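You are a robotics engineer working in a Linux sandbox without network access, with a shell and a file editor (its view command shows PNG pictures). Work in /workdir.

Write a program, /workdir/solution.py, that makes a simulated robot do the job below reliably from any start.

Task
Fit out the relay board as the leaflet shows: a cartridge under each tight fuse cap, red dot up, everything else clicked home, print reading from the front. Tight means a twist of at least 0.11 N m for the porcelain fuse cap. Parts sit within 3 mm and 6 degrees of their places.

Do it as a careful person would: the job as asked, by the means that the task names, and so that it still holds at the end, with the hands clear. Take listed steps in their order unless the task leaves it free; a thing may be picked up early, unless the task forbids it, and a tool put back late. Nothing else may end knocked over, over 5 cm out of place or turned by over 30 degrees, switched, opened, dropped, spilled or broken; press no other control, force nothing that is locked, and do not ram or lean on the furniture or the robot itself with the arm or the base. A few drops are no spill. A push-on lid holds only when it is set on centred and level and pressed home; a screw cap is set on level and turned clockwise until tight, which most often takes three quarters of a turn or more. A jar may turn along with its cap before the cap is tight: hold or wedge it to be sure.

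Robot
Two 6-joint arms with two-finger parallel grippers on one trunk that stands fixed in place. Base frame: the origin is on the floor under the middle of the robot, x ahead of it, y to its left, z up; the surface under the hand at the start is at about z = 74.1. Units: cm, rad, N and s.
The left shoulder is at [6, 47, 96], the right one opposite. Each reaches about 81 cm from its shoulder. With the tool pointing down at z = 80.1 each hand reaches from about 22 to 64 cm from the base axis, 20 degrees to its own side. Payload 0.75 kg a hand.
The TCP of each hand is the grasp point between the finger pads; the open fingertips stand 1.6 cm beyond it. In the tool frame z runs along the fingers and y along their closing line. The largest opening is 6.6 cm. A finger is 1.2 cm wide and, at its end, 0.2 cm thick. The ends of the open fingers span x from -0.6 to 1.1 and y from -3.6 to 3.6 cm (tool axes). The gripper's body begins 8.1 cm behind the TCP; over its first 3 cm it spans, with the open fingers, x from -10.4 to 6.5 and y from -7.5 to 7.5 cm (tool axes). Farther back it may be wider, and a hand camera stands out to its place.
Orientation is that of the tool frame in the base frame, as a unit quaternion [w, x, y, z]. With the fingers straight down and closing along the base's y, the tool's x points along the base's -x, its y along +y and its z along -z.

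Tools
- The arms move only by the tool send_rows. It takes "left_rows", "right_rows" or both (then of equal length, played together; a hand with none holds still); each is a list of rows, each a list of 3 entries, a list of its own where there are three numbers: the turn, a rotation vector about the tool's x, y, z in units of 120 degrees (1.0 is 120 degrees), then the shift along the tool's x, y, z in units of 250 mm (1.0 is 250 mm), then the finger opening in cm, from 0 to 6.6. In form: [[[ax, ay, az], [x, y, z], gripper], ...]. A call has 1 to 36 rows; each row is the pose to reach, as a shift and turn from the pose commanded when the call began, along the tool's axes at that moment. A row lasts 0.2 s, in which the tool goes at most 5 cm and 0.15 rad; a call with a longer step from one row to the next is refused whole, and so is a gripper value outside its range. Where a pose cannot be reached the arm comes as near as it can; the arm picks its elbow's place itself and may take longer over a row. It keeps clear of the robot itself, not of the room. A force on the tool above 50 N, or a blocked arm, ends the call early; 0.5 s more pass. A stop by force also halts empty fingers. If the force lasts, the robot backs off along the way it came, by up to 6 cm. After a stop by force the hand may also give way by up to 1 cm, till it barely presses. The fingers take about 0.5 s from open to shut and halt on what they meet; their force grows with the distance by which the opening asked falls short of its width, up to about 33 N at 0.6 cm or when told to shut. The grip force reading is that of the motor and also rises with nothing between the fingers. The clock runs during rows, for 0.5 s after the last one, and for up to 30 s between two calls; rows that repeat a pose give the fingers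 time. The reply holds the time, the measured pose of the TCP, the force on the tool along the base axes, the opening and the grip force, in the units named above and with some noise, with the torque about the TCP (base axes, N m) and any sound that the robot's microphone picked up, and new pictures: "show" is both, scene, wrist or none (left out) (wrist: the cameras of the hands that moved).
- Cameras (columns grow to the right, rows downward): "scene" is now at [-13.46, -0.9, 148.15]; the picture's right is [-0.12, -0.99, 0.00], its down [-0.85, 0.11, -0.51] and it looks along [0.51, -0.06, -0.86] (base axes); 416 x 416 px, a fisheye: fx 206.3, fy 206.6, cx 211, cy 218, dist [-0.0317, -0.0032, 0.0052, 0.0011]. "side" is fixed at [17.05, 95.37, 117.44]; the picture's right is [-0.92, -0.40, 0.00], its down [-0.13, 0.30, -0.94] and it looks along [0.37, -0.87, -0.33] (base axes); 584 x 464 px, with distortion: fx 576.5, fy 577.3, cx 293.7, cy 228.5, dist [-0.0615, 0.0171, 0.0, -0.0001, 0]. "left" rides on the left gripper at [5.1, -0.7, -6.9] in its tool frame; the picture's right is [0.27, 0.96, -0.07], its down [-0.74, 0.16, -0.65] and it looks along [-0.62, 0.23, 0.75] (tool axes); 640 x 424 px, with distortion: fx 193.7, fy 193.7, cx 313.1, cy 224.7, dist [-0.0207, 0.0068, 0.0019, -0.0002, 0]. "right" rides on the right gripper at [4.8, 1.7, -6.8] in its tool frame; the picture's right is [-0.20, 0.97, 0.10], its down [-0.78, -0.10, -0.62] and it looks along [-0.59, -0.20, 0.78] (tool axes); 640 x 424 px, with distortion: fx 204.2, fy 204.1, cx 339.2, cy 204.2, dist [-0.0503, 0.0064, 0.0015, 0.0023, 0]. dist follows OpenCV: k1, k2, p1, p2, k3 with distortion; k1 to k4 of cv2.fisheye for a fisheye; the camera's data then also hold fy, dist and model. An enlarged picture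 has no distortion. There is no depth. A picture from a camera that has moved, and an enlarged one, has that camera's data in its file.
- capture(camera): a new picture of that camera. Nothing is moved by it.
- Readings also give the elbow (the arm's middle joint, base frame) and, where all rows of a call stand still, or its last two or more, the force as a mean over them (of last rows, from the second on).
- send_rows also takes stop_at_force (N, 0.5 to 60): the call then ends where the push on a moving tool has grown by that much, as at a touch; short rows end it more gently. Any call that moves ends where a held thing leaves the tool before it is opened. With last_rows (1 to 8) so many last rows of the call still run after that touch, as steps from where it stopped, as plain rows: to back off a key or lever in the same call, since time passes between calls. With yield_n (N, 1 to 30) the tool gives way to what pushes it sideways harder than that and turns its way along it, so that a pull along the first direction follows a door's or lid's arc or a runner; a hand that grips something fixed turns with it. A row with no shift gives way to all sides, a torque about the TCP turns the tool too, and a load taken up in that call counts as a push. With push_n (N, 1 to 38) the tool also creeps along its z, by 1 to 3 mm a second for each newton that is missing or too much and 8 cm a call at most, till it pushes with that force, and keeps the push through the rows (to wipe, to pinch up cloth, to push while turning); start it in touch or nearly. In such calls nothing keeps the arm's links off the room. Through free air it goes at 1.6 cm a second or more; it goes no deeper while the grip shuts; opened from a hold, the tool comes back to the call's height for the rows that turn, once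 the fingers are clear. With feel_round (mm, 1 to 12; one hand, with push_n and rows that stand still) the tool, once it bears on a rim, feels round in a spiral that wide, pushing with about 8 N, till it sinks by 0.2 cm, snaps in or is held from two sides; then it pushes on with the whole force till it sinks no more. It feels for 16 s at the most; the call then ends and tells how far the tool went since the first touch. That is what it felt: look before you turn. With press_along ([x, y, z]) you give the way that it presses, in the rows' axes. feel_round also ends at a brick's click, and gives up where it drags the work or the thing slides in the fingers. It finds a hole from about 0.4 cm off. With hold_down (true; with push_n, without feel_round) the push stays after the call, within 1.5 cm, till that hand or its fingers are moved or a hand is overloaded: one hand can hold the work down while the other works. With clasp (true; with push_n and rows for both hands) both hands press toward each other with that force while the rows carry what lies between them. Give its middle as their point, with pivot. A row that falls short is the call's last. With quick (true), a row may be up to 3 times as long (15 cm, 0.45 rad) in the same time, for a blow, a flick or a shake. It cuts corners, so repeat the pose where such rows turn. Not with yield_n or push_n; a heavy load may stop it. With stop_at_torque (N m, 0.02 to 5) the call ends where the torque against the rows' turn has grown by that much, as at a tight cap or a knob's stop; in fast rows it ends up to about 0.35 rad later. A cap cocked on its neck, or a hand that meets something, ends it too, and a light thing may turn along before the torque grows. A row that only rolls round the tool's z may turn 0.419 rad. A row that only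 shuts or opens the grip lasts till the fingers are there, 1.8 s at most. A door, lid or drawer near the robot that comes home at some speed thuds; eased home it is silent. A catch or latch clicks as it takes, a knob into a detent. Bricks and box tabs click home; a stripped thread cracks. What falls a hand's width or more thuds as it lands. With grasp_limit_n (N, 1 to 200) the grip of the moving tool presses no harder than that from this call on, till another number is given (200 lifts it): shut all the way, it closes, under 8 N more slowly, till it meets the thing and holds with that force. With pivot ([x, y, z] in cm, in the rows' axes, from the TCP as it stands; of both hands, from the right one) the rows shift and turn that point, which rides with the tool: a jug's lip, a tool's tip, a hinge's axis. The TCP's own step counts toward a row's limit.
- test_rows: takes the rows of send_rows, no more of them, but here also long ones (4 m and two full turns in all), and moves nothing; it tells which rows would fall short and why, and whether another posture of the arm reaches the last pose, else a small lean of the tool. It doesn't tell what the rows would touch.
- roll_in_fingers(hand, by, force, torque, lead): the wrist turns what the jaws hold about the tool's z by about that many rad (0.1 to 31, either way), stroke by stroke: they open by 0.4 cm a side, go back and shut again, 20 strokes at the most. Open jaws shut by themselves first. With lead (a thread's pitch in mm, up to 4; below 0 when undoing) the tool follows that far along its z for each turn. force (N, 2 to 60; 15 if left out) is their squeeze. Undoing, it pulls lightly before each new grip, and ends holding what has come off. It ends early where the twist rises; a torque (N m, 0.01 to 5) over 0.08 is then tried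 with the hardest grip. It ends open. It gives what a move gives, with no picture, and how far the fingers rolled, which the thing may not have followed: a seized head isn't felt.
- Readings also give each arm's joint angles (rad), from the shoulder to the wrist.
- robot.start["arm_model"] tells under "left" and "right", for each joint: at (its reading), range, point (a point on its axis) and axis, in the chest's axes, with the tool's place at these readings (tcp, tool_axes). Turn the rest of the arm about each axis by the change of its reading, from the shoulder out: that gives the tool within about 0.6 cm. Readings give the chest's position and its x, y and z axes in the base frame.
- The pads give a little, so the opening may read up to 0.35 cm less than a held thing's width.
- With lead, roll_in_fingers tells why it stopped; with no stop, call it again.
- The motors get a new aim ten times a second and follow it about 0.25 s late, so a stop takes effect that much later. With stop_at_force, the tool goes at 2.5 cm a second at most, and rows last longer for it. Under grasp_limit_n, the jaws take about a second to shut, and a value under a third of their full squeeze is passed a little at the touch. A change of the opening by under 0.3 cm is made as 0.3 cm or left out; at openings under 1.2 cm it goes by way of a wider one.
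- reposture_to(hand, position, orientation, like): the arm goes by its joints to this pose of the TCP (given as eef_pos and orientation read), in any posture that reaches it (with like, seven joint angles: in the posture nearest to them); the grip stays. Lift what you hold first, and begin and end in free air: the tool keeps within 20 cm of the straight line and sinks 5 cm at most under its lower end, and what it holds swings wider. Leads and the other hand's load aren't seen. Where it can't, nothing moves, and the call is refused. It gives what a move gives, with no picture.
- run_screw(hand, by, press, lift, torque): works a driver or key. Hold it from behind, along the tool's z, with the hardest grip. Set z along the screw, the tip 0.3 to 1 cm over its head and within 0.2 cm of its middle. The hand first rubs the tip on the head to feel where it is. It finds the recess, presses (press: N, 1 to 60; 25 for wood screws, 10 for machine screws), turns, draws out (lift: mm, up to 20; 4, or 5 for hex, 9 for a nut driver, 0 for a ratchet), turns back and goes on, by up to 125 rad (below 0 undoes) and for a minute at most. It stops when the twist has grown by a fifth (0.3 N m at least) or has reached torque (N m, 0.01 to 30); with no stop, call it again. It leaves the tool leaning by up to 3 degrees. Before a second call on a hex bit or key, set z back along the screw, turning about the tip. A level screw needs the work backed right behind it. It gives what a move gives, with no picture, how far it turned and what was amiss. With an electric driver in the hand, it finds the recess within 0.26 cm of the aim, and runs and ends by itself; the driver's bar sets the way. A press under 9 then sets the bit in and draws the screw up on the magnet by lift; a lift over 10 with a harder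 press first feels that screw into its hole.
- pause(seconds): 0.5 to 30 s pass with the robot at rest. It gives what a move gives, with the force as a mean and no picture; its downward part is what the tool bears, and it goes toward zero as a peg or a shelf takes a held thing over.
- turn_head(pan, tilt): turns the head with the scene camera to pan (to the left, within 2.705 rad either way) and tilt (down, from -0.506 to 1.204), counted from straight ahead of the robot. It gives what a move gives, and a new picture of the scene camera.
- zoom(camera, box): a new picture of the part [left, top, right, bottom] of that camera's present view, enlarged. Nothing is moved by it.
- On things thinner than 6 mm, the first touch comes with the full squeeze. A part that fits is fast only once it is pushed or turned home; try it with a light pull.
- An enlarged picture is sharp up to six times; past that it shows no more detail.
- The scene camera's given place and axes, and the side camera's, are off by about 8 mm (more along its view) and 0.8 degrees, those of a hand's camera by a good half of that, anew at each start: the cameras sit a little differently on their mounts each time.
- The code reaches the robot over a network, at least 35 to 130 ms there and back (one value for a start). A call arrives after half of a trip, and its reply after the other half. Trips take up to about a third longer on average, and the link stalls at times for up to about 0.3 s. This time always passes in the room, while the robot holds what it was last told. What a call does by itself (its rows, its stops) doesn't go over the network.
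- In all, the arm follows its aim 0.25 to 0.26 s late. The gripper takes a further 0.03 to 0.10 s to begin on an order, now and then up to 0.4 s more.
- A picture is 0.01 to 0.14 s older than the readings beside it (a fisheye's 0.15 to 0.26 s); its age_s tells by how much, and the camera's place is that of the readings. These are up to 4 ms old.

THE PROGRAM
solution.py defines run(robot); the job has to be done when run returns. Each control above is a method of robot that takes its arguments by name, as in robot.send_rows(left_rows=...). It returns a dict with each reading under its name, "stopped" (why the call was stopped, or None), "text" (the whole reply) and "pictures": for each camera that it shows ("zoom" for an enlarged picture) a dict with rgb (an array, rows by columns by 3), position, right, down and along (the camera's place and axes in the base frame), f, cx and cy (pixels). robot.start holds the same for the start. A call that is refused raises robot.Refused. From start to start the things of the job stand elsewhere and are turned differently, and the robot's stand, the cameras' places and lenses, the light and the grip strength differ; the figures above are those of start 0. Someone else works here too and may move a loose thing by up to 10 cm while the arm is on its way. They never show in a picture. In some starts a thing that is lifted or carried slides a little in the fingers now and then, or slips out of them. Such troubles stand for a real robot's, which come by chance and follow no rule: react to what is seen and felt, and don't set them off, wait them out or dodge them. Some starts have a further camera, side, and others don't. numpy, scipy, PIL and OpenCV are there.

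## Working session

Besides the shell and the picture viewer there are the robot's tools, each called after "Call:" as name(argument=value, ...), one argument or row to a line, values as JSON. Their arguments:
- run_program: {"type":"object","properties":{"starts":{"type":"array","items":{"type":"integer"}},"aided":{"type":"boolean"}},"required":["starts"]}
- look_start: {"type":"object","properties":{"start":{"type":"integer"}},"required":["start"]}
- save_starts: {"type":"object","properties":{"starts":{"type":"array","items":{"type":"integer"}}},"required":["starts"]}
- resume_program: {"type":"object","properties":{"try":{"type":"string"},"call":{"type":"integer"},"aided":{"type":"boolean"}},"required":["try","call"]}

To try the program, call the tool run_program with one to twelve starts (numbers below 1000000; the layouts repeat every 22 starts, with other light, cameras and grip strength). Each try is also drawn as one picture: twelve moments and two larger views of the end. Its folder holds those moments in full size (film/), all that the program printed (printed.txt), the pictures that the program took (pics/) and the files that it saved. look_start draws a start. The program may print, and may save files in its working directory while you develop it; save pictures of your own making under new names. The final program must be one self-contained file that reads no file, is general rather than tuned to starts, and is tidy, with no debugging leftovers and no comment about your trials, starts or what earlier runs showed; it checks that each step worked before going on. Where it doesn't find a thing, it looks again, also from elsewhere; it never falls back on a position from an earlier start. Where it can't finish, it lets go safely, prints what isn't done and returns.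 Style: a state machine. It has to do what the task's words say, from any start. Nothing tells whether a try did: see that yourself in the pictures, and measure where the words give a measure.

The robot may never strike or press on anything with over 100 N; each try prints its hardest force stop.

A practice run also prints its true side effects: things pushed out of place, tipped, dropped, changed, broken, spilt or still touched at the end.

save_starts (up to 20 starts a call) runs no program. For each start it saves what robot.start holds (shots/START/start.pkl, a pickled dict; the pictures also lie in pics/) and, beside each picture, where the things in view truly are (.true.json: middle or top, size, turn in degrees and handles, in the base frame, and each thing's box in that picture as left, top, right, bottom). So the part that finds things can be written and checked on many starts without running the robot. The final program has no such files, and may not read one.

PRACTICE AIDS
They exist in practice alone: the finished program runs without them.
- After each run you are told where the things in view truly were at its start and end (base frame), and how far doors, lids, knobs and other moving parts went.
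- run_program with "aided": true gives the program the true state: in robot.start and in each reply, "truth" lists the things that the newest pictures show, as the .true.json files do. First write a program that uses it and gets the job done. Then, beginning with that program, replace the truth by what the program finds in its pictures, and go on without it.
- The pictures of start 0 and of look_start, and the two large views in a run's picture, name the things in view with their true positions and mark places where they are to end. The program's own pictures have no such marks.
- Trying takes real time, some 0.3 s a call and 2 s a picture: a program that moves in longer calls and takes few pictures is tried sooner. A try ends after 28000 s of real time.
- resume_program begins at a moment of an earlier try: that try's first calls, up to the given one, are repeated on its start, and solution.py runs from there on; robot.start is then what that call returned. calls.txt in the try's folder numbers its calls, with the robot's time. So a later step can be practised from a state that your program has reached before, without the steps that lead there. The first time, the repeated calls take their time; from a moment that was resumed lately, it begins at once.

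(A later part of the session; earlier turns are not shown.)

View /workdir/tmp/m.png

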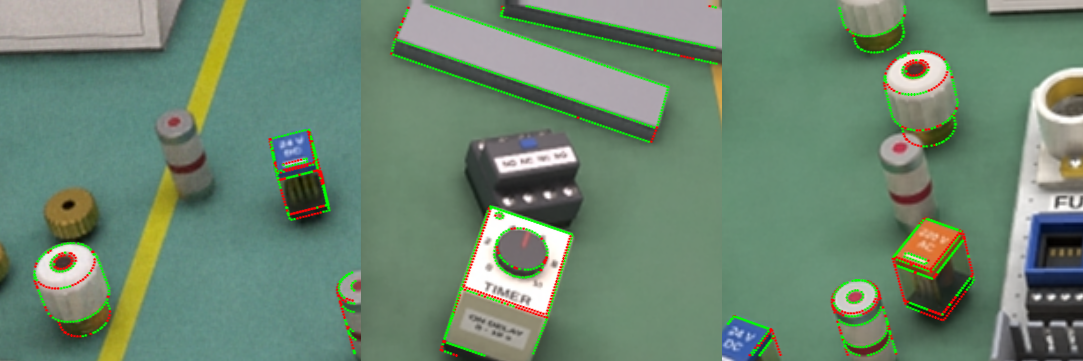

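```bash
cd /workdir && python - <<'E'
s=open('/workdir/src/f_bench.py').read()
a=s.index('    def find_parts');b=s.index('    def missing')
s=s[:a]+'''    def find_parts(self, views, kind, leads, hidden_by=()):
        """Searches the mat for standing parts of one kind that are not accounted for, following so many leads."""
        def is_free(place):
            core = apply(place, kind.shape.middle + (kind.shape.points - kind.shape.middle) * 0.5)
            return self.obstacles().clearance(core) > 0

        others, matches, places = [*self.things(), *hidden_by], [], []
        step, density = (12, 2.5) if kind.is_slender else (45, 4.5)
        for x, y in itertools.product(np.arange(27, 80, 14), np.arange(-33, 55, 14)):
            cell = pose((x, y, self.table))
            view = best_view(views, cell[:3, 3])
            if self.off_board(cell[:3, 3]) > -7 and view.inside(view.pixels(cell[:3, 3]), -60):
                matches += locate(view, kind.shape, cell, 10, kind.yaws(step), others, density, most=2 + leads // 5)
        for _, place in sorted(matches, key=lambda match: -match[0]):
            if len(places) < leads and all(norm((place - other)[:3, 3]) > 2.5 for other in places) and is_free(place):
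                places.append(place)
        found = [recognise(best_view(views, place[:3, 3]), kind, place, 2, others) for place in places]
        for score, place in sorted(found, key=lambda match: -match[0]):
            if score > CERTAIN and self.missing(kind) and is_free(place):
                self.parts.append(Part(kind, place))
        return found

    def review(self, views):
        """Forgets the loose parts that are no longer where they were."""
        for part in [part for part in self.parts if not part.seat]:
            score, part.place = recognise(best_view(views, part.middle), part.kind, part.place, 1.5, self.scene(part))
            if score < CERTAIN:
                self.parts.remove(part)

'''+s[b:]
s=s.replace("LIKELY = 1.1\n",'''LIKELY, CERTAIN = 1.0, 1.22


def best_view(views, point):
    return min(views, key=lambda view: np.abs(view.pixels(point) / view.size - 0.5).max())
''')
s=s.replace("central = min(views, key=lambda view: norm(view.pixels(self.board[:3, 3]) - view.size / 2))","central = best_view(views, self.board[:3, 3])")
s=s.replace('''    def find_board(self''','''    def scene(self, without=None):
        return [(self.board_shape, self.board), *self.things(without)]

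    def find_board(self''')
s=s.replace("Obstacles([(self.board_shape, self.board), leaflet, *self.things(without)], self.table)","Obstacles([leaflet, *self.scene(without)], self.table)")
s=s.replace('FUSE_SEATS[::-1], 6.5, 3.6, [Hold(0, 3.36, 0, 2.7)]','FUSE_SEATS[::-1], 6.8, 2.3, [Hold(0, 3.36, 0, 2.9)]')
s=s.replace('FUSE_SEATS[::-1], 3.6, 1.5,','FUSE_SEATS[::-1], 3.6, 1.6,')
open('/workdir/src/f_bench.py','w').write(s)

s=open('/workdir/src/c_models.py').read()
s=s.replace("DUCT_Y, DUCT_LENGTH =","THREAD_LENGTH, THREAD_TURNS = 1.3, 3.6\nDUCT_Y, DUCT_LENGTH =")
open('/workdir/src/c_models.py','w').write(s)

s=open('/workdir/src/g_plan.py').read()
a=s.index('        for (x, y), yaw in itertools.product(STAGING');b=s.index('    return min(moves, key=lambda move: move.cost)\n\n\ndef route')
s=s[:a]+'''        for spot in free_spots(kind, obstacles):
            move = best(firsts, spot)
            move.cost = detour + move.cost / 2 + best(seconds, spot).cost
            moves.append(move)
'''+s[b:]
s=s.replace('def plan_drag(','''def free_spots(kind, obstacles):
    """Poses in which a part can be set down in front of the board."""
    outline = lattice(kind.shape.low, kind.shape.high, 1.5)
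    spots = [pose((x, y, obstacles.table), (0, 0, yaw)) for (x, y), yaw in itertools.product(STAGING_SPOTS, kind.yaws(30))]
    return [spot for spot in spots if obstacles.clearance(apply(shift(z=1.5) @ spot, outline)) > 1.2]


def plan_drag(''')
open('/workdir/src/g_plan.py','w').write(s)

s=open('/workdir/src/h_job.py').read()
s=s.replace("ATTEMPTS = 8\n","""ATTEMPTS, SETBACKS = 12, 30
FULL_GRIP, TWISTING_GRIPS = 200, (14, 18, 24, 200)
TIGHT = 0.11
""")
s=s.replace("        self.arm = self.move = self.hold = None\n","        self.arm, self.move, self.hold, self.setbacks = self.arms[0], None, None, 0\n")
s=s.replace("[self.arm.fingers(), (self.bench.board_shape, self.bench.board), *self.bench.things(part)]","[self.arm.fingers(), *self.bench.scene(part)]")
s=s.replace('''        if abs(arm.width - self.move.grasp.width) > 0.6:
''','''        if not self.is_holding():
''')
s=s.replace('''    def measure_hold(self):''','''    def is_holding(self):
        return self.hold is not None and self.arm.opening == 0 and abs(self.arm.width + 0.1 - self.move.grasp.width) < 0.4

    def measure_hold(self):''')
s=s.replace('''        for kind in bench.kinds:
            if bench.missing(kind):
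                bench.find_parts(views, kind)
        return self.choose
''','''        bench.review(views)
        for leads, kind in itertools.product((8, 30), bench.kinds):
            if bench.missing(kind):
                bench.find_parts(views, kind, leads)
        return self.choose
''')
a=s.index('        arm.grip(0, grasp_limit_n=200)');b=s.index('def run(robot)')
s=s[:a]+'''        arm.grip(0, grasp_limit_n=FULL_GRIP)
        missed = inv(arm.tool) @ tool
        self.hold = pose(apply(missed, PAD) * [1, 0, 1], (0, to_vector(missed)[4], 0)) @ inv(grasp.pose @ pose(PAD))
        if not self.is_holding():
            raise Setback(f"the {self.move.part.kind.name} was missed")
        self.correction, self.misses, arm.sounds = np.eye(4), 0, ""
        way = (self.move.goal - self.move.part.place)[:3, 3]
        return self.fasten if self.move.purpose == "fit" and norm(way[:2]) < 0.3 and self.is_entered() else self.carry

    def carry(self):
        self.travel(self.arm, self.tool_for(self.entry + 2.5))
        self.measure_hold()
        return self.align if self.move.purpose == "fit" else self.set_down

    def set_down(self):
        self.bring(0.8)
        self.measure_hold()
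        self.arm.move(self.tool_for(-0.15), 0.15, free=False)
        return self.release

    def put_aside(self):
        """The part cannot be fitted as it is held: it goes to a free spot, to be taken anew."""
        part, obstacles = self.move.part, self.bench.obstacles(self.move.part)
        grasp = dataclasses.replace(self.move.grasp, pose=inv(self.hold))
        spots = [(*rate(grasp, part.kind, spot, obstacles), spot) for spot in free_spots(part.kind, obstacles)]
        cost, spin, spot = min(spots, key=lambda option: option[0])
        self.move, self.correction = Move(part, grasp, spin, spot @ spin, cost, "rescue"), np.eye(4)
        return self.carry

    def align(self):
        self.bring(self.entry + 0.7)
        share = self.measure_hold()
        self.correction = self.measure_board()
        if share < 0.25 or self.misses > 2:
            return self.put_aside
        self.arm.settle(self.tool_for(self.entry + 0.55), self.hold[:3, 3], upwards=0.35)
        return self.insert

    def insert(self):
        self.arm.move(self.tool_for(self.entry - 0.65), 0.15, free=False)
        if not self.is_entered():
            self.push(5)
        if not self.is_entered():
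            self.misses += 1
            return self.align
        rest = THREAD_LENGTH * self.bench.scale * (self.move.part.kind.fastening == "thread")
        if self.entry > rest + 1.7:
            self.bring(rest + 0.8)
        self.arm.move(self.tool_for(rest), 0.15, free=False)
        return self.fasten

    def fasten(self):
        fastening = self.move.part.kind.fastening
        self.is_fast = fastening == "none"
        return {"none": self.release, "click": self.press, "thread": self.screw}[fastening]

    def press(self):
        """Presses harder step by step, and once more after the snap."""
        for force in (8, 15, 22, 29, 36):
            snapped = "snap" in self.arm.sounds
            self.push(force)
            if snapped:
                break
        self.push(3)
        self.is_fast = "snap" in self.arm.sounds or self.height() < 0.15
        return self.release

    def screw(self):
        """Turns the cap stroke by stroke, till the fingers slip on it at well over the torque asked for."""
        arm, grasp, obstacles = self.arm, self.move.grasp, self.bench.obstacles(self.move.part)
        _, first, last = stroke_range(grasp, self.move.goal, obstacles)
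        self.push(3)
        top, lead = self.height(), THREAD_LENGTH * self.bench.scale / (2 * np.pi * THREAD_TURNS)
        turned, idle, twists = 0.0, [0.08], []

        def tool(yaw, angle):
            return shift(z=max(top - lead * angle, 0)) @ self.correction @ self.move.goal @ turn(z=yaw) @ grasp.pose

        def sweep(yaws, angles):
            arm.follow([arm.reach(tool(*step)) for step in zip(yaws, angles)], 0.9, free=False)
            return arm.torque[2]

        yaws = np.linspace(first, last, 16)
        while len(twists) < 8 and sum(twist > 1.8 * TIGHT for twist in twists) < 2:
            if turned:
                arm.grip(grasp.width + 2.5 * FINGER_ROOM)
                sweep(yaws[::-1], np.full(len(yaws), turned))
                arm.settle(tool(first, turned), PAD, 0.15, 0.25)
            arm.grip(0, grasp_limit_n=TWISTING_GRIPS[len(twists) // 2])
            if not self.is_holding():
                raise Setback("the fuse cap is not in the fingers")
            angles = turned + first - yaws
            turned = angles[-1]
            if lead * turned < top - 0.1 and idle[-1] < np.median(idle) + TIGHT:
                idle.append(sweep(yaws, angles))
            else:
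                twists.append(max(map(sweep, np.split(yaws, 4), np.split(angles, 4))) - np.median(idle))
        self.twists = np.round(idle, 2), np.round(twists, 2), turned / DEG, top
        self.is_fast = max(twists) > 1.4 * TIGHT
        return self.release

    def release(self):
        arm, part = self.arm, self.move.part
        arm.grip(self.move.grasp.width + 2 * FINGER_ROOM)
        part.place, self.hold = self.move.goal, None
        arm.move(arm.tool @ shift(z=-HOVER + 1), free=False)
        return self.verify if self.move.purpose == "fit" else self.choose

    def verify(self):
        """Measures the part in its seat, now that the fingers have let go."""
        part, shape = self.move.part, self.move.part.kind.shape
        self.arm.grip(min(self.arm.opening + 1.5, OPEN))
        home = self.measure_board() @ part.place
        view, others = self.arm.look(part.middle, shape.radius + 1.5), self.surroundings(part)
        view = view if part.kind.is_slender else view.reduced(2)
        fits = [fit_edges([view], shape, guess, guess, spread((0.03, 0.03, 0.2), 0.4), others, (8, 4))
                for guess in (home, shift(z=0.35) @ home)]
        place, share = fits[int(fits[1][1] > fits[0][1] + 0.05)]
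        error = to_vector(inv(home) @ place)
        self.verdict = error * np.repeat([10, 57], 3), share, self.is_fast
        slack = 0.6 if part.kind.fastening == "none" else 0.22
        if self.is_fast and share > 0.3 and norm(error[:2]) < 0.25 and error[2] < slack and norm(error[3:]) < 5 * DEG:
            part.seat = self.seat
        else:
            part.place = part.place @ from_vector(error)
        return self.choose

    def recover(self):
        """Gets the hand free, with the part if it is in the air, and takes stock."""
        arm, self.setbacks = self.arm, self.setbacks + 1
        if self.setbacks > SETBACKS + 3:
            return self.report
        keeps = self.is_holding() and self.move.purpose != "rescue" and not self.is_entered()
        if not keeps:
            self.hold = None
            arm.grip(arm.width + 2 * FINGER_ROOM)
        if arm.tool[2, 3] < self.bench.table + 14:
            arm.move(shift(z=4) @ arm.tool, free=False)
        if not arm.aim_known:
            arm.find_aim()
        return self.put_aside if keeps else self.survey if self.setbacks < SETBACKS else self.finish

    def finish(self):
        for arm in self.arms:
            self.park(arm)
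        return self.report

    def report(self):
        for kind, seat in self.open_seats():
            print(f"Not done: {kind.name} {sorted(kind.seats).index(seat) + 1} of {len(kind.seats)}.")
        if not self.open_seats():
            print("The relay board is fitted out.")


'''+s[b:]
s=s.replace('''    def bring(self''','''    @property
    def entry(self):
        """How far over its goal the part meets its socket."""
        kind = self.move.part.kind
        return (kind.entry - kind.home) * self.bench.scale * (self.move.purpose == "fit")

    def is_entered(self):
        return self.height() < self.entry - 0.27

    def bring(self''')
s=s.replace('''            if self.attempts[kind, seat] > ATTEMPTS:
''','''            is_empty = kind.fastening == "thread" and not any(part.seat == seat for part in self.bench.parts)
            if self.attempts[kind, seat] > ATTEMPTS or is_empty:
''')
open('/workdir/src/h_job.py','w').write(s)

s=open('/workdir/src/e_arm.py').read()
a=s.index('    def line(self');b=s.index('    def move(self')
s=s[:a]+'''    def reach(self, tool):
        joints = self.backward(self.within_reach(tool))
        if joints is None:
            raise Setback("a pose is out of reach")
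        return joints

    def line(self, start, goal):
        """Joints along the straight way between two poses."""
        shares = np.linspace(0, 1, int(3 * rows_between(start, goal)) + 2)[1:]
        return [self.reach(between(start, goal, share)) for share in shares]

'''+s[b:]
s=s.replace("joints = self.line(tool, tool)[-1]","joints = self.reach(tool)")
s=s.replace("self.send([self.aim] * 2, **options)","self.send([self.aim] * 3, **options)")
open('/workdir/src/e_arm.py','w').write(s)

s=open('/workdir/dev/dbg.py').read()
s=s.replace("JOB=[];STATES","""@wrapm(Job,'verify')
def _(s,go):
    r=go();log('  VERDICT',s.move.part.kind.name,'ok' if s.move.part.seat else 'BAD',*s.verdict);return r
@wrapm(Job,'screw')
def _(s,go):
    r=go();log('  TWIST',*s.twists);return r
_rec=recognise
def recognise(v,k,P,reach,o):
    r=_rec(v,k,P,reach,o)
    if norm((P-v.camera)[:3,3])<22: log('  seen',r[0],v6(inv(P)@r[1]))
    return r
JOB=[];STATES""")
s=s.replace("        try: state=state()\n","        if time.time()-_t0>LIMIT: log('TIME LIMIT');break\n        try: state=state()\n").replace("LOG=[];","LIMIT=2700;LOG=[];")
open('/workdir/dev/dbg.py','w').write(s)
E
cat > dev/sum.py <<'E'
"""sum.py RUNPREFIX : one line per start, plus troubles"""
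import sys,glob,re
for d in sorted(glob.glob(f'/workdir/runs/{sys.argv[1]}*'),key=lambda d:int(d.split('start')[-1])):
    L=open(d+'/log.txt').read().split('\n');st=[l for l in L if l.startswith('#')];c=lambda w:sum(l.split()[3]==w for l in st)
    print(d.split('/')[-1],st[-1],'ok',sum('VERDICT' in l and ' ok ' in l for l in L),*(f'{w} {c(w)}' for w in('survey','inspect','drag','set_down','align','put_aside')),[l for l in L if l.startswith(' board')][0][6:].replace(' -0. ','').replace('  0. ','').replace('  ',' '))
    cur='';prev=None
    for l in L:
        if l.startswith('#'):
            n=' '.join(l.split()[::3][:2])
            if 'inspect' in l: cur=' '.join(l.split('cost')[0].split()[4:])
        if re.search(r'SETBACK|BAD|missing \[\(|Error|TIME|heard: (?!snap$)',l) and l!=prev: print('    ',n,cur,'|',l.strip()[:150]);prev=l
E
python dev/build.py dev/dbg.py
```

```text
(no output)
```

Call:
run_program(
  starts=[1,2,3,4,5,6,9,12],
)

```text
start 1: the program ran to its end; ended at 1935 s after 1145 calls; force stops 0; side effects: none; picture: runs/017_start1/film.png
truly, at the start (base frame, cm): fuse cartridge middle [51.2, 30.6, 76.7], turned -87.0 degrees; fuse cartridge middle [45.7, 36.9, 76.7], turned -74.0 degrees; fuse cartridge middle [50.3, 47.7, 76.7], turned -82.0 degrees; porcelain fuse cap middle [58.5, 31.5, 76.2], turned -91.0 degrees; porcelain fuse cap middle [57.4, 37.5, 76.2], turned -33.0 degrees; porcelain fuse cap middle [65.0, 42.3, 76.2], turned -27.0 degrees; blue plug-in relay middle [36.7, -8.5, 76.2], turned 115.0 degrees; orange plug-in relay middle [30.7, 23.9, 76.2], turned -56.0 degrees; orange plug-in relay middle [44.0, 32.6, 76.2], turned -59.0 degrees; blue plug-in relay middle [35.8, 27.2, 76.2], turned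 -73.0 degrees; plug-in timer middle [35.0, 32.9, 77.6], turned 82.0 degrees; plug-in timer middle [41.9, -21.2, 77.6], turned -73.0 degrees; auxiliary contact block middle [36.1, 45.6, 75.9], turned -56.0 degrees; green terminal block middle [38.9, 39.6, 75.6], turned -107.0 degrees; orange terminal block middle [48.9, -9.0, 75.6], turned -171.0 degrees; duct cover middle [54.6, -22.3, 74.7], turned -64.0 degrees
truly, at the end (base frame, cm): fuse cartridge middle [58.9, 11.3, 78.9], turned -177.0 degrees; fuse cartridge middle [58.4, 17.6, 78.9], turned 177.0 degrees; fuse cartridge middle [57.8, 23.9, 78.9], turned 168.0 degrees; porcelain fuse cap middle [57.8, 23.9, 79.9], turned 36.0 degrees; porcelain fuse cap middle [58.9, 11.3, 79.9], turned 176.0 degrees; porcelain fuse cap middle [58.4, 17.6, 79.9], turned 89.0 degrees; blue plug-in relay middle [50.3, 6.2, 78.5], turned -85.0 degrees; orange plug-in relay middle [49.8, 11.9, 78.5], turned -85.0 degrees; orange plug-in relay middle [49.4, 17.6, 78.5], turned -85.0 degrees; blue plug-in relay middle [48.9, 23.2, 78.5], turned -85.0 degrees; plug-in timer middle [51.1, -3.7, 79.9], turned -85.0 degrees; plug-in timer middle [60.1, -2.9, 79.9], turned -85.0 degrees; auxiliary contact block middle [59.5, 4.4, 83.8], turned -85.0 degrees; green terminal block middle [38.7, 17.0, 77.3], turned -85.0 degrees; orange terminal block middle [40.0, 1.2, 77.3], turned -85.0 degrees; duct cover middle [42.9, 16.9, 78.0], turned 95.0 degrees
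Not done: duct cover 1 of 2.
Not done: duct cover 2 of 2.

start 2: the program ran to its end; ended at 3324 s after 2821 calls; force stops 1, the hardest at 50 N; side effects: none; picture: runs/017_start2/film.png
truly, at the start (base frame, cm): fuse cartridge middle [54.3, 31.1, 75.7], turned -74.0 degrees; fuse cartridge middle [44.4, 28.5, 75.7], turned -66.0 degrees; fuse cartridge middle [59.0, 42.9, 75.7], turned -86.0 degrees; porcelain fuse cap middle [62.5, 29.9, 75.3], turned -88.0 degrees; porcelain fuse cap middle [67.6, 38.2, 75.3], turned -62.0 degrees; porcelain fuse cap middle [63.6, 48.0, 75.3], turned 27.0 degrees; blue plug-in relay middle [36.3, 27.2, 75.3], turned -152.0 degrees; orange plug-in relay middle [48.2, 30.5, 75.3], turned 107.0 degrees; orange plug-in relay middle [29.6, 25.9, 75.3], turned -93.0 degrees; blue plug-in relay middle [34.1, 31.1, 75.3], turned 80.0 degrees; plug-in timer middle [34.4, -9.7, 76.5], turned -103.0 degrees; plug-in timer middle [36.6, -26.8, 76.5], turned -129.0 degrees; auxiliary contact block middle [41.5, -13.8, 75.0], turned -86.0 degrees; green terminal block middle [39.3, 40.3, 74.8], turned -78.0 degrees; orange terminal block middle [44.8, 41.3, 74.8], turned -89.0 degrees; duct cover middle [57.0, -21.5, 73.9], turned -80.0 degrees
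truly, at the end (base frame, cm): fuse cartridge middle [58.4, 16.2, 77.6], turned -111.0 degrees; fuse cartridge middle [58.7, 10.5, 77.6], turned -139.0 degrees; fuse cartridge middle [58.1, 21.8, 77.6], turned 83.0 degrees; porcelain fuse cap middle [27.4, -5.8, 75.3], turned -39.0 degrees; porcelain fuse cap middle [67.6, 38.2, 75.3], turned -62.0 degrees; porcelain fuse cap middle [58.1, 21.8, 79.5], turned -32.0 degrees; blue plug-in relay middle [36.3, 27.2, 75.3], turned -152.0 degrees; orange plug-in relay middle [48.2, 30.5, 75.3], turned 107.0 degrees; orange plug-in relay middle [29.6, 25.9, 75.3], turned -93.0 degrees; blue plug-in relay middle [34.1, 31.1, 75.3], turned 80.0 degrees; plug-in timer middle [51.2, -2.5, 78.6], turned -87.0 degrees; plug-in timer middle [59.2, -2.1, 78.6], turned -86.0 degrees; auxiliary contact block middle [58.9, 4.5, 82.0], turned -87.0 degrees; green terminal block middle [39.3, 40.3, 74.8], turned -78.0 degrees; orange terminal block middle [44.8, 41.3, 74.8], turned -89.0 degrees; duct cover middle [57.0, -21.5, 73.9], turned -80.0 degrees

start 3: the program ran to its end; ended at 3455 s after 2379 calls; force stops 0; side effects: none; picture: runs/017_start3/film.png
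truly, at the start (base frame, cm): fuse cartridge middle [49.3, 33.9, 75.9], turned -99.0 degrees; fuse cartridge middle [55.5, 28.7, 75.9], turned -87.0 degrees; fuse cartridge middle [58.9, 46.5, 75.9], turned -43.0 degrees; porcelain fuse cap middle [62.7, 31.0, 75.5], turned -82.0 degrees; porcelain fuse cap middle [71.3, 37.7, 75.5], turned -52.0 degrees; porcelain fuse cap middle [49.8, 49.2, 75.5], turned -1.0 degrees; blue plug-in relay middle [40.0, 24.3, 75.5], turned -76.0 degrees; orange plug-in relay middle [28.8, 34.5, 75.5], turned -86.0 degrees; orange plug-in relay middle [48.0, 27.9, 75.5], turned -78.0 degrees; blue plug-in relay middle [58.4, 40.2, 75.5], turned -66.0 degrees; plug-in timer middle [32.7, -15.7, 76.7], turned -61.0 degrees; plug-in timer middle [35.1, -22.0, 76.7], turned -100.0 degrees; auxiliary contact block middle [54.9, -16.5, 75.3], turned -78.0 degrees; green terminal block middle [29.6, 39.8, 75.0], turned -81.0 degrees; orange terminal block middle [39.4, 41.4, 75.0], turned -129.0 degrees; duct cover middle [63.4, -21.8, 74.1], turned -78.0 degrees
truly, at the end (base frame, cm): fuse cartridge middle [60.2, 10.1, 77.8], turned -167.0 degrees; fuse cartridge middle [59.2, 21.6, 77.8], turned 168.0 degrees; fuse cartridge middle [59.6, 15.9, 77.8], turned -145.0 degrees; porcelain fuse cap middle [59.1, 21.6, 78.8], turned 143.0 degrees; porcelain fuse cap middle [71.3, 37.7, 75.5], turned -52.0 degrees; porcelain fuse cap middle [49.8, 49.2, 75.5], turned -1.0 degrees; blue plug-in relay middle [40.0, 24.3, 75.5], turned -76.0 degrees; orange plug-in relay middle [28.8, 34.5, 75.5], turned -86.0 degrees; orange plug-in relay middle [48.0, 27.9, 75.5], turned -78.0 degrees; blue plug-in relay middle [58.4, 40.2, 75.5],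 turned -66.0 degrees; plug-in timer middle [32.7, -15.7, 76.7], turned -61.0 degrees; plug-in timer middle [27.3, -12.0, 76.7], turned -120.0 degrees; auxiliary contact block middle [27.3, -5.8, 75.3], turned -90.0 degrees; green terminal block middle [29.6, 39.8, 75.0], turned -81.0 degrees; orange terminal block middle [39.4, 41.4, 75.0], turned -129.0 degrees; duct cover middle [63.4, -21.8, 74.1], turned -78.0 degrees

start 4: the program ran to its end; ended at 2043 s after 1148 calls; force stops 0; side effects: none; picture: runs/017_start4/film.png
truly, at the start (base frame, cm): fuse cartridge middle [53.7, 26.7, 75.9], turned -97.0 degrees; fuse cartridge middle [56.5, 34.1, 75.9], turned -111.0 degrees; fuse cartridge middle [42.0, 44.5, 75.9], turned -112.0 degrees; porcelain fuse cap middle [60.0, 28.7, 75.4], turned -100.0 degrees; porcelain fuse cap middle [60.9, 35.7, 75.4], turned -68.0 degrees; porcelain fuse cap middle [61.3, 44.7, 75.4], turned -35.0 degrees; blue plug-in relay middle [37.1, 34.3, 75.4], turned -119.0 degrees; orange plug-in relay middle [31.3, 15.0, 75.4], turned -81.0 degrees; orange plug-in relay middle [40.2, 26.9, 75.4], turned -129.0 degrees; blue plug-in relay middle [45.1, 34.6, 75.4], turned -89.0 degrees; plug-in timer middle [42.8, -15.1, 76.8], turned -80.0 degrees; plug-in timer middle [47.5, -26.1, 76.8], turned -80.0 degrees; auxiliary contact block middle [50.4, -16.5, 75.2], turned -127.0 degrees; green terminal block middle [49.9, 28.3, 74.9], turned -105.0 degrees; orange terminal block middle [47.5, 43.1, 74.9], turned -85.0 degrees; duct cover middle [58.3, -23.9, 74.0], turned -81.0 degrees
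truly, at the end (base frame, cm): fuse cartridge middle [59.4, 20.8, 78.0], turned -164.0 degrees; fuse cartridge middle [59.6, 8.7, 78.0], turned 168.0 degrees; fuse cartridge middle [59.5, 14.7, 78.0], turned 139.0 degrees; porcelain fuse cap middle [59.5, 14.7, 79.0], turned -90.0 degrees; porcelain fuse cap middle [59.6, 8.7, 79.0], turned -106.0 degrees; porcelain fuse cap middle [59.4, 20.8, 79.0], turned -14.0 degrees; blue plug-in relay middle [51.0, 4.3, 77.7], turned -89.0 degrees; orange plug-in relay middle [50.8, 15.3, 77.7], turned -89.0 degrees; orange plug-in relay middle [50.9, 9.8, 77.7], turned -89.0 degrees; blue plug-in relay middle [50.8, 20.7, 77.7], turned -89.0 degrees; plug-in timer middle [59.8, -5.0, 79.0], turned -88.0 degrees; plug-in timer middle [51.2, -5.2, 79.0], turned -89.0 degrees; auxiliary contact block middle [59.7, 2.1, 82.7], turned -88.0 degrees; green terminal block middle [40.6, 15.4, 76.5], turned -89.0 degrees; orange terminal block middle [40.9, 0.2, 76.5], turned -89.0 degrees; duct cover middle [44.9, -0.2, 77.1], turned -89.0 degrees
Not done: duct cover 1 of 2.
Not done: duct cover 2 of 2.

start 5: the program ran to its end; ended at 1758 s after 1054 calls; force stops 0; side effects: none; picture: runs/017_start5/film.png
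truly, at the start (base frame, cm): fuse cartridge middle [56.5, 27.6, 75.8], turned -105.0 degrees; fuse cartridge middle [48.4, 31.1, 75.8], turned -102.0 degrees; fuse cartridge middle [53.3, 31.8, 75.8], turned -99.0 degrees; porcelain fuse cap middle [64.0, 26.9, 75.3], turned -69.0 degrees; porcelain fuse cap middle [61.6, 32.3, 75.3], turned -57.0 degrees; porcelain fuse cap middle [63.8, 41.9, 75.3], turned -43.0 degrees; blue plug-in relay middle [33.6, 26.5, 75.3], turned -108.0 degrees; orange plug-in relay middle [33.1, 19.4, 75.3], turned -56.0 degrees; orange plug-in relay middle [43.5, 25.8, 75.3], turned -117.0 degrees; blue plug-in relay middle [42.6, 31.2, 75.3], turned -54.0 degrees; plug-in timer middle [28.5, -2.6, 76.7], turned -79.0 degrees; plug-in timer middle [41.2, -17.7, 76.7], turned -109.0 degrees; auxiliary contact block middle [49.7, -19.6, 75.1], turned -74.0 degrees; green terminal block middle [36.5, 40.7, 74.8], turned -89.0 degrees; orange terminal block middle [57.1, 42.2, 74.8], turned -131.0 degrees; duct cover middle [58.1, -21.0, 73.9], turned -109.0 degrees
truly, at the end (base frame, cm): fuse cartridge middle [58.8, 6.9, 77.9], turned 162.0 degrees; fuse cartridge middle [58.7, 13.1, 77.9], turned -151.0 degrees; fuse cartridge middle [58.6, 19.3, 77.9], turned -142.0 degrees; porcelain fuse cap middle [58.7, 13.1, 78.9], turned 20.0 degrees; porcelain fuse cap middle [58.8, 6.9, 78.9], turned -52.0 degrees; porcelain fuse cap middle [58.6, 19.3, 78.9], turned -10.0 degrees; blue plug-in relay middle [49.9, 19.2, 77.6], turned -89.0 degrees; orange plug-in relay middle [50.0, 8.1, 77.6], turned -89.0 degrees; orange plug-in relay middle [50.0, 13.6, 77.6], turned -89.0 degrees; blue plug-in relay middle [50.1, 2.6, 77.6],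 turned -89.0 degrees; plug-in timer middle [50.2, -7.0, 79.0], turned -89.0 degrees; plug-in timer middle [59.0, -6.9, 79.0], turned -90.0 degrees; auxiliary contact block middle [58.9, 0.3, 82.7], turned -90.0 degrees; green terminal block middle [39.6, 13.9, 76.4], turned -89.0 degrees; orange terminal block middle [39.8, -1.5, 76.4], turned -89.0 degrees; duct cover middle [43.7, 13.4, 77.1], turned 91.0 degrees
Not done: duct cover 2 of 2.

start 6: the program ran to its end; ended at 2726 s after 1878 calls; force stops 0; side effects: none; picture: runs/017_start6/film.png
truly, at the start (base frame, cm): fuse cartridge middle [45.0, 27.2, 76.6], turned -82.0 degrees; fuse cartridge middle [55.7, 27.1, 76.6], turned -78.0 degrees; fuse cartridge middle [51.5, 46.5, 76.6], turned -54.0 degrees; porcelain fuse cap middle [68.5, 25.9, 76.1], turned -89.0 degrees; porcelain fuse cap middle [59.8, 34.5, 76.1], turned -69.0 degrees; porcelain fuse cap middle [70.8, 35.1, 76.1], turned -15.0 degrees; blue plug-in relay middle [30.1, 21.8, 76.1], turned -117.0 degrees; orange plug-in relay middle [39.2, 31.0, 76.1], turned -78.0 degrees; orange plug-in relay middle [51.0, 27.6, 76.1], turned -79.0 degrees; blue plug-in relay middle [51.5, 36.8, 76.1], turned -71.0 degrees; plug-in timer middle [32.2, -6.9, 77.5], turned -61.0 degrees; plug-in timer middle [36.0, -26.7, 77.5], turned -76.0 degrees; auxiliary contact block middle [46.2, -20.3, 75.9], turned -123.0 degrees; green terminal block middle [34.6, 32.9, 75.5], turned -94.0 degrees; orange terminal block middle [41.6, 39.5, 75.5], turned -120.0 degrees; duct cover middle [57.8, -17.5, 74.6], turned -71.0 degrees
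truly, at the end (base frame, cm): fuse cartridge middle [60.8, 9.6, 78.8], turned 161.0 degrees; fuse cartridge middle [60.4, 15.9, 78.8], turned -118.0 degrees; fuse cartridge middle [60.1, 22.2, 79.5], turned -126.0 degrees; porcelain fuse cap middle [68.5, 25.9, 76.1], turned -89.0 degrees; porcelain fuse cap middle [60.8, 9.6, 79.8], turned 104.0 degrees; porcelain fuse cap middle [60.4, 15.9, 79.8], turned -76.0 degrees; blue plug-in relay middle [51.1, 21.7, 78.5], turned -86.0 degrees; orange plug-in relay middle [39.2, 31.0, 76.1], turned -78.0 degrees; orange plug-in relay middle [51.0, 27.6, 76.1], turned -79.0 degrees; blue plug-in relay middle [52.0, 37.4, 75.1], turned -80.0 degrees; plug-in timer middle [61.7, -4.6, 79.8], turned -86.0 degrees; plug-in timer middle [39.2, -22.1, 76.1], turned 100.0 degrees; auxiliary contact block middle [27.2, -0.2, 75.9], turned -59.0 degrees; green terminal block middle [34.6, 32.9, 75.5], turned -94.0 degrees; orange terminal block middle [41.6, 39.5, 75.5], turned -120.0 degrees; duct cover middle [57.8, -17.5, 74.6], turned -71.0 degrees

start 9: the program ran to its end; ended at 2858 s after 1659 calls; force stops 0; side effects: none; picture: runs/017_start9/film.png
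truly, at the start (base frame, cm): fuse cartridge middle [44.7, 32.1, 77.0], turned -86.0 degrees; fuse cartridge middle [54.3, 32.5, 77.0], turned -71.0 degrees; fuse cartridge middle [50.9, 46.1, 77.0], turned -107.0 degrees; porcelain fuse cap middle [60.8, 33.5, 76.5], turned -116.0 degrees; porcelain fuse cap middle [67.8, 38.2, 76.5], turned -10.0 degrees; porcelain fuse cap middle [61.8, 48.1, 76.5], turned -15.0 degrees; blue plug-in relay middle [37.9, 28.4, 76.5], turned -127.0 degrees; orange plug-in relay middle [37.2, 37.2, 76.5], turned -111.0 degrees; orange plug-in relay middle [49.0, 29.9, 76.5], turned -110.0 degrees; blue plug-in relay middle [42.1, 37.4, 76.5], turned -107.0 degrees; plug-in timer middle [31.1, -0.6, 77.8], turned -78.0 degrees; plug-in timer middle [46.7, -22.7, 77.8], turned -99.0 degrees; auxiliary contact block middle [50.4, -10.0, 76.2], turned -100.0 degrees; green terminal block middle [45.5, 43.6, 75.9], turned -109.0 degrees; orange terminal block middle [29.9, 30.5, 75.9], turned -103.0 degrees; duct cover middle [61.7, -17.2, 75.0], turned -60.0 degrees
truly, at the end (base frame, cm): fuse cartridge middle [60.1, 12.3, 79.1], turned -170.0 degrees; fuse cartridge middle [58.7, 24.7, 80.0], turned -125.0 degrees; fuse cartridge middle [59.5, 18.5, 79.1], turned -147.0 degrees; porcelain fuse cap middle [60.1, 12.3, 80.1], turned 52.0 degrees; porcelain fuse cap middle [19.7, 3.4, 76.5], turned 170.0 degrees; porcelain fuse cap middle [59.5, 18.5, 80.1], turned 171.0 degrees; blue plug-in relay middle [37.9, 28.4, 76.5], turned -127.0 degrees; orange plug-in relay middle [37.2, 37.2, 76.5], turned -111.0 degrees; orange plug-in relay middle [49.0, 29.9, 76.5], turned -110.0 degrees; blue plug-in relay middle [42.1, 37.4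, 76.5], turned -107.0 degrees; plug-in timer middle [52.9, -2.6, 80.1], turned -84.0 degrees; plug-in timer middle [61.6, -1.7, 80.1], turned -84.0 degrees; auxiliary contact block middle [26.7, 6.0, 76.2], turned -90.0 degrees; green terminal block middle [45.5, 43.6, 75.9], turned -109.0 degrees; orange terminal block middle [29.9, 30.5, 75.9], turned -103.0 degrees; duct cover middle [61.7, -17.2, 75.0], turned -60.0 degrees
Not done: fuse cap 1 of 3.
Not done: contact block 1 of 1.
Not done: blue relay 1 of 2.
Not done: blue relay 2 of 2.
Not done: orange relay 1 of 2.
Not done: orange relay 2 of 2.
Not done: duct cover 1 of 2.
Not done: duct cover 2 of 2.
Not done: green terminal block 1 of 1.
Not done: orange terminal block 1 of 1.

start 12: the program ran to its end; ended at 2539 s after 1616 calls; force stops 0; side effects: none; picture: runs/017_start12/film.png
truly, at the start (base frame, cm): fuse cartridge middle [45.9, 28.8, 77.1], turned -119.0 degrees; fuse cartridge middle [41.7, 38.1, 77.1], turned -36.0 degrees; fuse cartridge middle [49.4, 46.5, 77.1], turned -137.0 degrees; porcelain fuse cap middle [58.4, 29.7, 76.6], turned -69.0 degrees; porcelain fuse cap middle [67.5, 39.2, 76.6], turned -58.0 degrees; porcelain fuse cap middle [59.2, 36.5, 76.6], turned -12.0 degrees; blue plug-in relay middle [30.3, 24.3, 76.6], turned -71.0 degrees; orange plug-in relay middle [40.6, 27.2, 76.6], turned -101.0 degrees; orange plug-in relay middle [49.4, 32.3, 76.6], turned 84.0 degrees; blue plug-in relay middle [33.8, 42.6, 76.6], turned 31.0 degrees; plug-in timer middle [33.8, -6.0, 77.9], turned -104.0 degrees; plug-in timer middle [43.2, -23.6, 77.9], turned -73.0 degrees; auxiliary contact block middle [42.2, -16.2, 76.4], turned -84.0 degrees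; green terminal block middle [37.7, 31.2, 76.1], turned 13.0 degrees; orange terminal block middle [39.0, 48.3, 76.1], turned -83.0 degrees; duct cover middle [57.5, -17.8, 75.2], turned -53.0 degrees
truly, at the end (base frame, cm): fuse cartridge middle [58.0, 22.3, 79.1], turned 150.0 degrees; fuse cartridge middle [58.9, 10.5, 79.1], turned -144.0 degrees; fuse cartridge middle [58.4, 16.4, 79.1], turned 130.0 degrees; porcelain fuse cap middle [58.0, 22.3, 80.1], turned 94.0 degrees; porcelain fuse cap middle [58.4, 16.4, 80.1], turned 91.0 degrees; porcelain fuse cap middle [58.9, 10.5, 80.1], turned 85.0 degrees; blue plug-in relay middle [30.3, 24.3, 76.6], turned -71.0 degrees; orange plug-in relay middle [40.6, 27.2, 76.6], turned -101.0 degrees; orange plug-in relay middle [49.4, 32.3, 76.6], turned 84.0 degrees; blue plug-in relay middle [33.8, 42.6, 76.6], turned 31.0 degrees; plug-in timer middle [59.9, -2.9, 80.2], turned -85.0 degrees; plug-in timer middle [51.6, -3.6, 80.1], turned -85.0 degrees; auxiliary contact block middle [27.6, 0.0, 76.4], turned -60.0 degrees; green terminal block middle [37.7, 31.2, 76.1], turned 13.0 degrees; orange terminal block middle [39.0, 48.3, 76.1], turned -83.0 degrees; duct cover middle [57.5, -17.8, 75.2], turned -53.0 degrees
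Not done: contact block 1 of 1.
Not done: blue relay 1 of 2.
Not done: blue relay 2 of 2.
Not done: orange relay 1 of 2.
Not done: orange relay 2 of 2.
Not done: duct cover 1 of 2.
Not done: duct cover 2 of 2.
Not done: green terminal block 1 of 1.
Not done: orange terminal block 1 of 1.
```

```bash
cd /workdir && python dev/sum.py 017
```

```text
017_start1 #1145 t1935 r1958 report ok 15 survey 19 inspect 28 drag 1 set_down 6 align 17 put_aside 0  [ 50.38 10.09 75.14   -84.34] 1.057 12 4
     #394 verify fuse cap fit left | VERDICT fuse cap BAD [-0.17  0.07 -0.04 -0.03 -0.23 -0.  ] 0.27 True
     #816 verify duct cover fit left | VERDICT duct cover BAD [-0.03  0.04  0.22 -0.01  0.03 -0.05] 0.21 True
     #821 survey duct cover fit left | missing [('duct cover', 1)]
     #891 verify duct cover fit left | VERDICT duct cover BAD [ 0.02  0.33  8.69 -0.07 -0.04 -0.02] 0.29 False
     #897 survey duct cover fit left | missing [('duct cover', 2)]
017_start2 #2821 t3324 r2701 take ok 4 survey 3 inspect 45 drag 0 set_down 23 align 104 put_aside 22  [ 50.98  8.91 74.36   -87.34] 0.935 12 4
     #86 verify fuse cartridge fit left | VERDICT fuse cartridge BAD [-0.02 -0.11 -1.67  0.12 -0.02 -0.  ] 0.14 True
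     #128 verify fuse cartridge fit left | VERDICT fuse cartridge BAD [ 0.07  0.06  0.47 -0.17  0.06  0.  ] 0.13 True
     #133 survey fuse cartridge fit left | missing [('fuse cartridge', 1)]
     #1163 verify fuse cartridge fit left | VERDICT fuse cartridge BAD [-0.13  0.28 -1.88 -0.24 -0.12  0.01] 0.18 True
     #1211 verify fuse cartridge fit left | VERDICT fuse cartridge BAD [-0.14  0.18 -2.41 -0.15 -0.16  0.  ] 0.17 True
     #1246 verify fuse cartridge fit left | VERDICT fuse cartridge BAD [-0.17  0.14 -2.97 -0.09 -0.2   0.  ] 0.16 True
     #1276 verify fuse cartridge fit left | VERDICT fuse cartridge BAD [-0.06 -0.01 -2.58 -0.01 -0.09 -0.  ] 0.20 True
     #1304 verify fuse cartridge fit left | VERDICT fuse cartridge BAD [-0.15  0.08 -2.96 -0.05 -0.18 -0.  ] 0.18 True
     #1347 verify fuse cartridge fit left | VERDICT fuse cartridge BAD [-0.11  0.07 -1.94 -0.04 -0.1   0.01] 0.21 True
     #1381 verify fuse cartridge fit left | VERDICT fuse cartridge BAD [-0.11 -0.08 -2.9   0.08 -0.14 -0.01] 0.18 True
     #1392 verify fuse cartridge fit left | VERDICT fuse cartridge BAD [-0.12  0.25 -1.51 -0.24 -0.1   0.01] 0.19 True
     #1418 verify fuse cartridge fit left | VERDICT fuse cartridge BAD [-0.04 -0.22 -4.63  0.2  -0.15 -0.  ] 0.27 True
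     #1679 verify fuse cartridge fit left | VERDICT fuse cartridge BAD [ 0.02 -0.25 -0.6   0.23 -0.   -0.01] 0.12 True
     #1719 verify fuse cartridge fit left | VERDICT fuse cartridge BAD [-0.09 -0.16 -1.98  0.18 -0.11  0.01] 0.17 True
     #1733 verify fuse cartridge fit left | VERDICT fuse cartridge BAD [-0.24 -0.11 -2.34  0.1  -0.24  0.01] 0.22 True
     #1783 insert fuse cap fit left | SETBACK stopped in row 3 (left hand): the force on the tool passed its limit at 50 N (the readings are from after the stop); the commanded pose is now
     #1794 survey fuse cap fit left | missing [('fuse cartridge', 1)]
     #2741 press contact block fit left | #2744 send_rows: heard: snap | stops so far: 1, the hardest at 50 N
     #2772 press timer fit right | #2775 send_rows: heard: snap | stops so far: 1, the hardest at 50 N
     #2807 press timer fit right | #2811 send_rows: heard: snap | stops so far: 1, the hardest at 50 N
     #2821 take blue relay fit left | TIME LIMIT
017_start3 #2379 t3453 r2708 choose ok 2 survey 22 inspect 52 drag 0 set_down 12 align 56 put_aside 10  [ 52.41  8.49 74.59   -84.54] 0.952 12 4
     #83 verify fuse cartridge fit left | VERDICT fuse cartridge BAD [ 0.   -0.14 -0.92  0.11  0.03 -0.  ] 0.20 True
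     #88 survey fuse cartridge fit left | missing [('fuse cartridge', 1)]
     #1260 verify fuse cartridge fit left | VERDICT fuse cartridge BAD [-0.09  0.21 -2.25 -0.12 -0.09 -0.  ] 0.18 True
     #1299 verify fuse cartridge fit left | VERDICT fuse cartridge BAD [-0.06  0.07 -2.43 -0.02 -0.05 -0.  ] 0.17 True
     #1326 verify fuse cartridge fit left | VERDICT fuse cartridge BAD [-0.09  0.04 -1.94 -0.08 -0.1  -0.  ] 0.16 True
     #1368 verify fuse cartridge fit left | VERDICT fuse cartridge BAD [-0.03  0.06 -2.33 -0.09 -0.05  0.  ] 0.16 True
     #1405 verify fuse cartridge fit left | VERDICT fuse cartridge BAD [-0.1   0.02 -2.19 -0.03 -0.11  0.01] 0.17 True
     #1440 verify fuse cartridge fit left | VERDICT fuse cartridge BAD [-0.1  -0.01 -2.09 -0.06 -0.11 -0.  ] 0.16 True
     #1474 verify fuse cartridge fit left | VERDICT fuse cartridge BAD [-0.01 -0.31 -2.31  0.3  -0.02  0.01] 0.17 True
     #1505 verify fuse cartridge fit left | VERDICT fuse cartridge BAD [ 0.03 -0.21 -1.32  0.12  0.01 -0.  ] 0.15 True
     #1549 verify fuse cartridge fit left | VERDICT fuse cartridge BAD [-0.02 -0.11 -1.33  0.06 -0.01 -0.  ] 0.15 True
     #1585 verify fuse cartridge fit left | VERDICT fuse cartridge BAD [ 0.01 -0.06 -1.48  0.12  0.02  0.  ] 0.14 True
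     #1624 verify fuse cartridge fit left | VERDICT fuse cartridge BAD [-0.02 -0.12 -1.61  0.15 -0.   -0.01] 0.16 True
     #1662 verify fuse cartridge fit left | VERDICT fuse cartridge BAD [-0.01 -0.12 -1.92  0.13 -0.01  0.  ] 0.13 True
     #1707 verify fuse cartridge fit left | VERDICT fuse cartridge BAD [ 0.05 -0.19 -0.3   0.15  0.06 -0.  ] 0.17 True
     #1742 verify fuse cartridge fit left | VERDICT fuse cartridge BAD [-0.12 -0.08 -4.71  0.12 -0.25 -0.  ] 0.26 True
     #1757 verify fuse cartridge fit left | VERDICT fuse cartridge BAD [-0.11  0.03 -4.42  0.02 -0.19  0.01] 0.27 True
     #1929 survey contact block fit left | missing [('fuse cartridge', 1)]
     #2101 take timer fit right | SETBACK the timer was missed
     #2123 survey timer fit right | missing [('fuse cartridge', 1)]
     #2136 take timer fit right | SETBACK the timer was missed
     #2158 survey timer fit right | missing [('fuse cartridge', 1)]
     #2171 take timer fit right | SETBACK the timer was missed
     #2193 survey timer fit right | missing [('fuse cartridge', 1)]
     #2206 take timer fit right | SETBACK the timer was missed
     #2228 survey timer fit right | missing [('fuse cartridge', 1)]
     #2241 take timer fit right | SETBACK the timer was missed
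     #2263 survey timer fit right | missing [('fuse cartridge', 1)]
     #2276 take timer fit right | SETBACK the timer was missed
     #2298 survey timer fit right | missing [('fuse cartridge', 1)]
     #2311 take timer fit right | SETBACK the timer was missed
     #2333 survey timer fit right | missing [('fuse cartridge', 1)]
     #2346 take timer fit right | SETBACK the timer was missed
     #2368 survey timer fit right | missing [('fuse cartridge', 1)]
     #2379 choose timer fit right | TIME LIMIT
017_start4 #1148 t2043 r2103 report ok 15 survey 24 inspect 32 drag 0 set_down 2 align 17 put_aside 1  [ 52.18  7.74 74.4   -88.83] 1.011 12 4
     #951 verify duct cover fit right | VERDICT duct cover BAD [ 0.01  0.07 -0.08 -0.01 -0.04 -0.03] 0.28 True
     #957 survey duct cover fit left | missing [('duct cover', 1)]
     #970 survey duct cover stage right | missing [('duct cover', 2)]
017_start5 #1054 t1758 r1693 report ok 16 survey 13 inspect 22 drag 0 set_down 3 align 17 put_aside 0  [ 50.74  5.79 74.35   -89.25] 1.026 12 4
     #875 verify duct cover fit right | VERDICT duct cover BAD [-0.01 -0.02 -0.07  0.    0.01 -0.03] 0.27 True
     #881 survey duct cover fit left | missing [('duct cover', 1)]
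017_start6 #1878 t2665 r2727 choose ok 7 survey 41 inspect 28 drag 0 set_down 8 align 35 put_aside 7  [ 52.29  8.24 75.12   -86.35] 1.056 12 4
     #41 survey  | missing [('fuse cartridge', 1), ('fuse cap', 1)]
     #133 survey fuse cartridge fit left | missing [('fuse cap', 1)]
     #784 survey timer fit right | missing [('fuse cap', 1), ('timer', 1)]
     #907 take blue relay fit left | SETBACK the blue relay was missed
     #929 survey blue relay fit left | missing [('fuse cap', 1), ('timer', 1), ('blue relay', 1)]
     #1878 choose blue relay fit left | TIME LIMIT
017_start9 #1659 t2858 r2120 report ok 7 survey 41 inspect 40 drag 0 set_down 2 align 7 put_aside 0  [ 52.11 10.17 75.58   -83.98] 1.035 12 4
     #414 survey fuse cap fit left | missing [('fuse cap', 1)]
     #527 take contact block fit left | SETBACK the contact block was missed
     #549 survey contact block fit left | missing [('fuse cap', 1)]
     #562 take contact block fit left | SETBACK the contact block was missed
     #584 survey contact block fit left | missing [('fuse cap', 1)]
     #597 take contact block fit left | SETBACK the contact block was missed
     #619 survey contact block fit left | missing [('fuse cap', 1)]
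     #632 take contact block fit left | SETBACK the contact block was missed
     #654 survey contact block fit left | missing [('fuse cap', 1)]
     #692 take contact block fit left | SETBACK the contact block was missed
     #714 survey contact block fit left | missing [('fuse cap', 1)]
     #727 take contact block fit left | SETBACK the contact block was missed
     #749 survey contact block fit left | missing [('fuse cap', 1)]
     #762 take contact block fit left | SETBACK the contact block was missed
     #784 survey contact block fit left | missing [('fuse cap', 1)]
     #797 take contact block fit left | SETBACK the contact block was missed
     #819 survey contact block fit left | missing [('fuse cap', 1)]
     #832 take contact block fit left | SETBACK the contact block was missed
     #854 survey contact block fit left | missing [('fuse cap', 1)]
     #867 take contact block fit left | SETBACK the contact block was missed
     #889 survey contact block fit left | missing [('fuse cap', 1)]
     #902 take contact block fit left | SETBACK the contact block was missed
     #924 survey contact block fit left | missing [('fuse cap', 1)]
     #1006 take blue relay fit left | SETBACK the blue relay was missed
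     #1028 survey blue relay fit left | missing [('fuse cap', 1)]
     #1041 take blue relay fit left | SETBACK the blue relay was missed
     #1063 survey blue relay fit left | missing [('fuse cap', 1)]
     #1076 take blue relay fit left | SETBACK the blue relay was missed
     #1098 survey blue relay fit left | missing [('fuse cap', 1)]
     #1111 take blue relay fit left | SETBACK the blue relay was missed
     #1133 survey blue relay fit left | missing [('fuse cap', 1)]
     #1146 take blue relay fit left | SETBACK the blue relay was missed
     #1168 survey blue relay fit left | missing [('fuse cap', 1)]
     #1181 take blue relay fit left | SETBACK the blue relay was missed
     #1203 survey blue relay fit left | missing [('fuse cap', 1)]
     #1216 take blue relay fit left | SETBACK the blue relay was missed
     #1238 survey blue relay fit left | missing [('fuse cap', 1)]
     #1251 take blue relay fit left | SETBACK the blue relay was missed
     #1273 survey blue relay fit left | missing [('fuse cap', 1)]
     #1286 take blue relay fit left | SETBACK the blue relay was missed
     #1308 survey blue relay fit left | missing [('fuse cap', 1)]
     #1321 take blue relay fit left | SETBACK the blue relay was missed
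     #1343 survey blue relay fit left | missing [('fuse cap', 1)]
     #1356 take blue relay fit left | SETBACK the blue relay was missed
     #1378 survey blue relay fit left | missing [('fuse cap', 1)]
     #1391 take blue relay fit left | SETBACK the blue relay was missed
     #1413 survey blue relay fit left | missing [('fuse cap', 1)]
     #1426 take blue relay fit left | SETBACK the blue relay was missed
     #1448 survey blue relay fit left | missing [('fuse cap', 1)]
     #1461 take blue relay fit left | SETBACK the blue relay was missed
     #1483 survey blue relay fit left | missing [('fuse cap', 1)]
     #1496 take blue relay fit left | SETBACK the blue relay was missed
     #1518 survey blue relay fit left | missing [('fuse cap', 1)]
     #1531 take blue relay fit left | SETBACK the blue relay was missed
     #1553 survey blue relay fit left | missing [('fuse cap', 1)]
     #1566 take blue relay fit left | SETBACK the blue relay was missed
     #1588 survey blue relay fit left | missing [('fuse cap', 1)]
     #1601 take blue relay fit left | SETBACK the blue relay was missed
     #1623 survey blue relay fit left | missing [('fuse cap', 1)]
     #1636 take blue relay fit left | SETBACK the blue relay was missed
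017_start12 #1616 t2539 r1885 report ok 8 survey 30 inspect 39 drag 0 set_down 1 align 8 put_aside 0  [ 50.53  8.91 75.58   -85.39] 0.996 12 4
     #510 take contact block fit left | SETBACK the contact block was missed
     #963 take blue relay fit left | SETBACK the blue relay was missed
```

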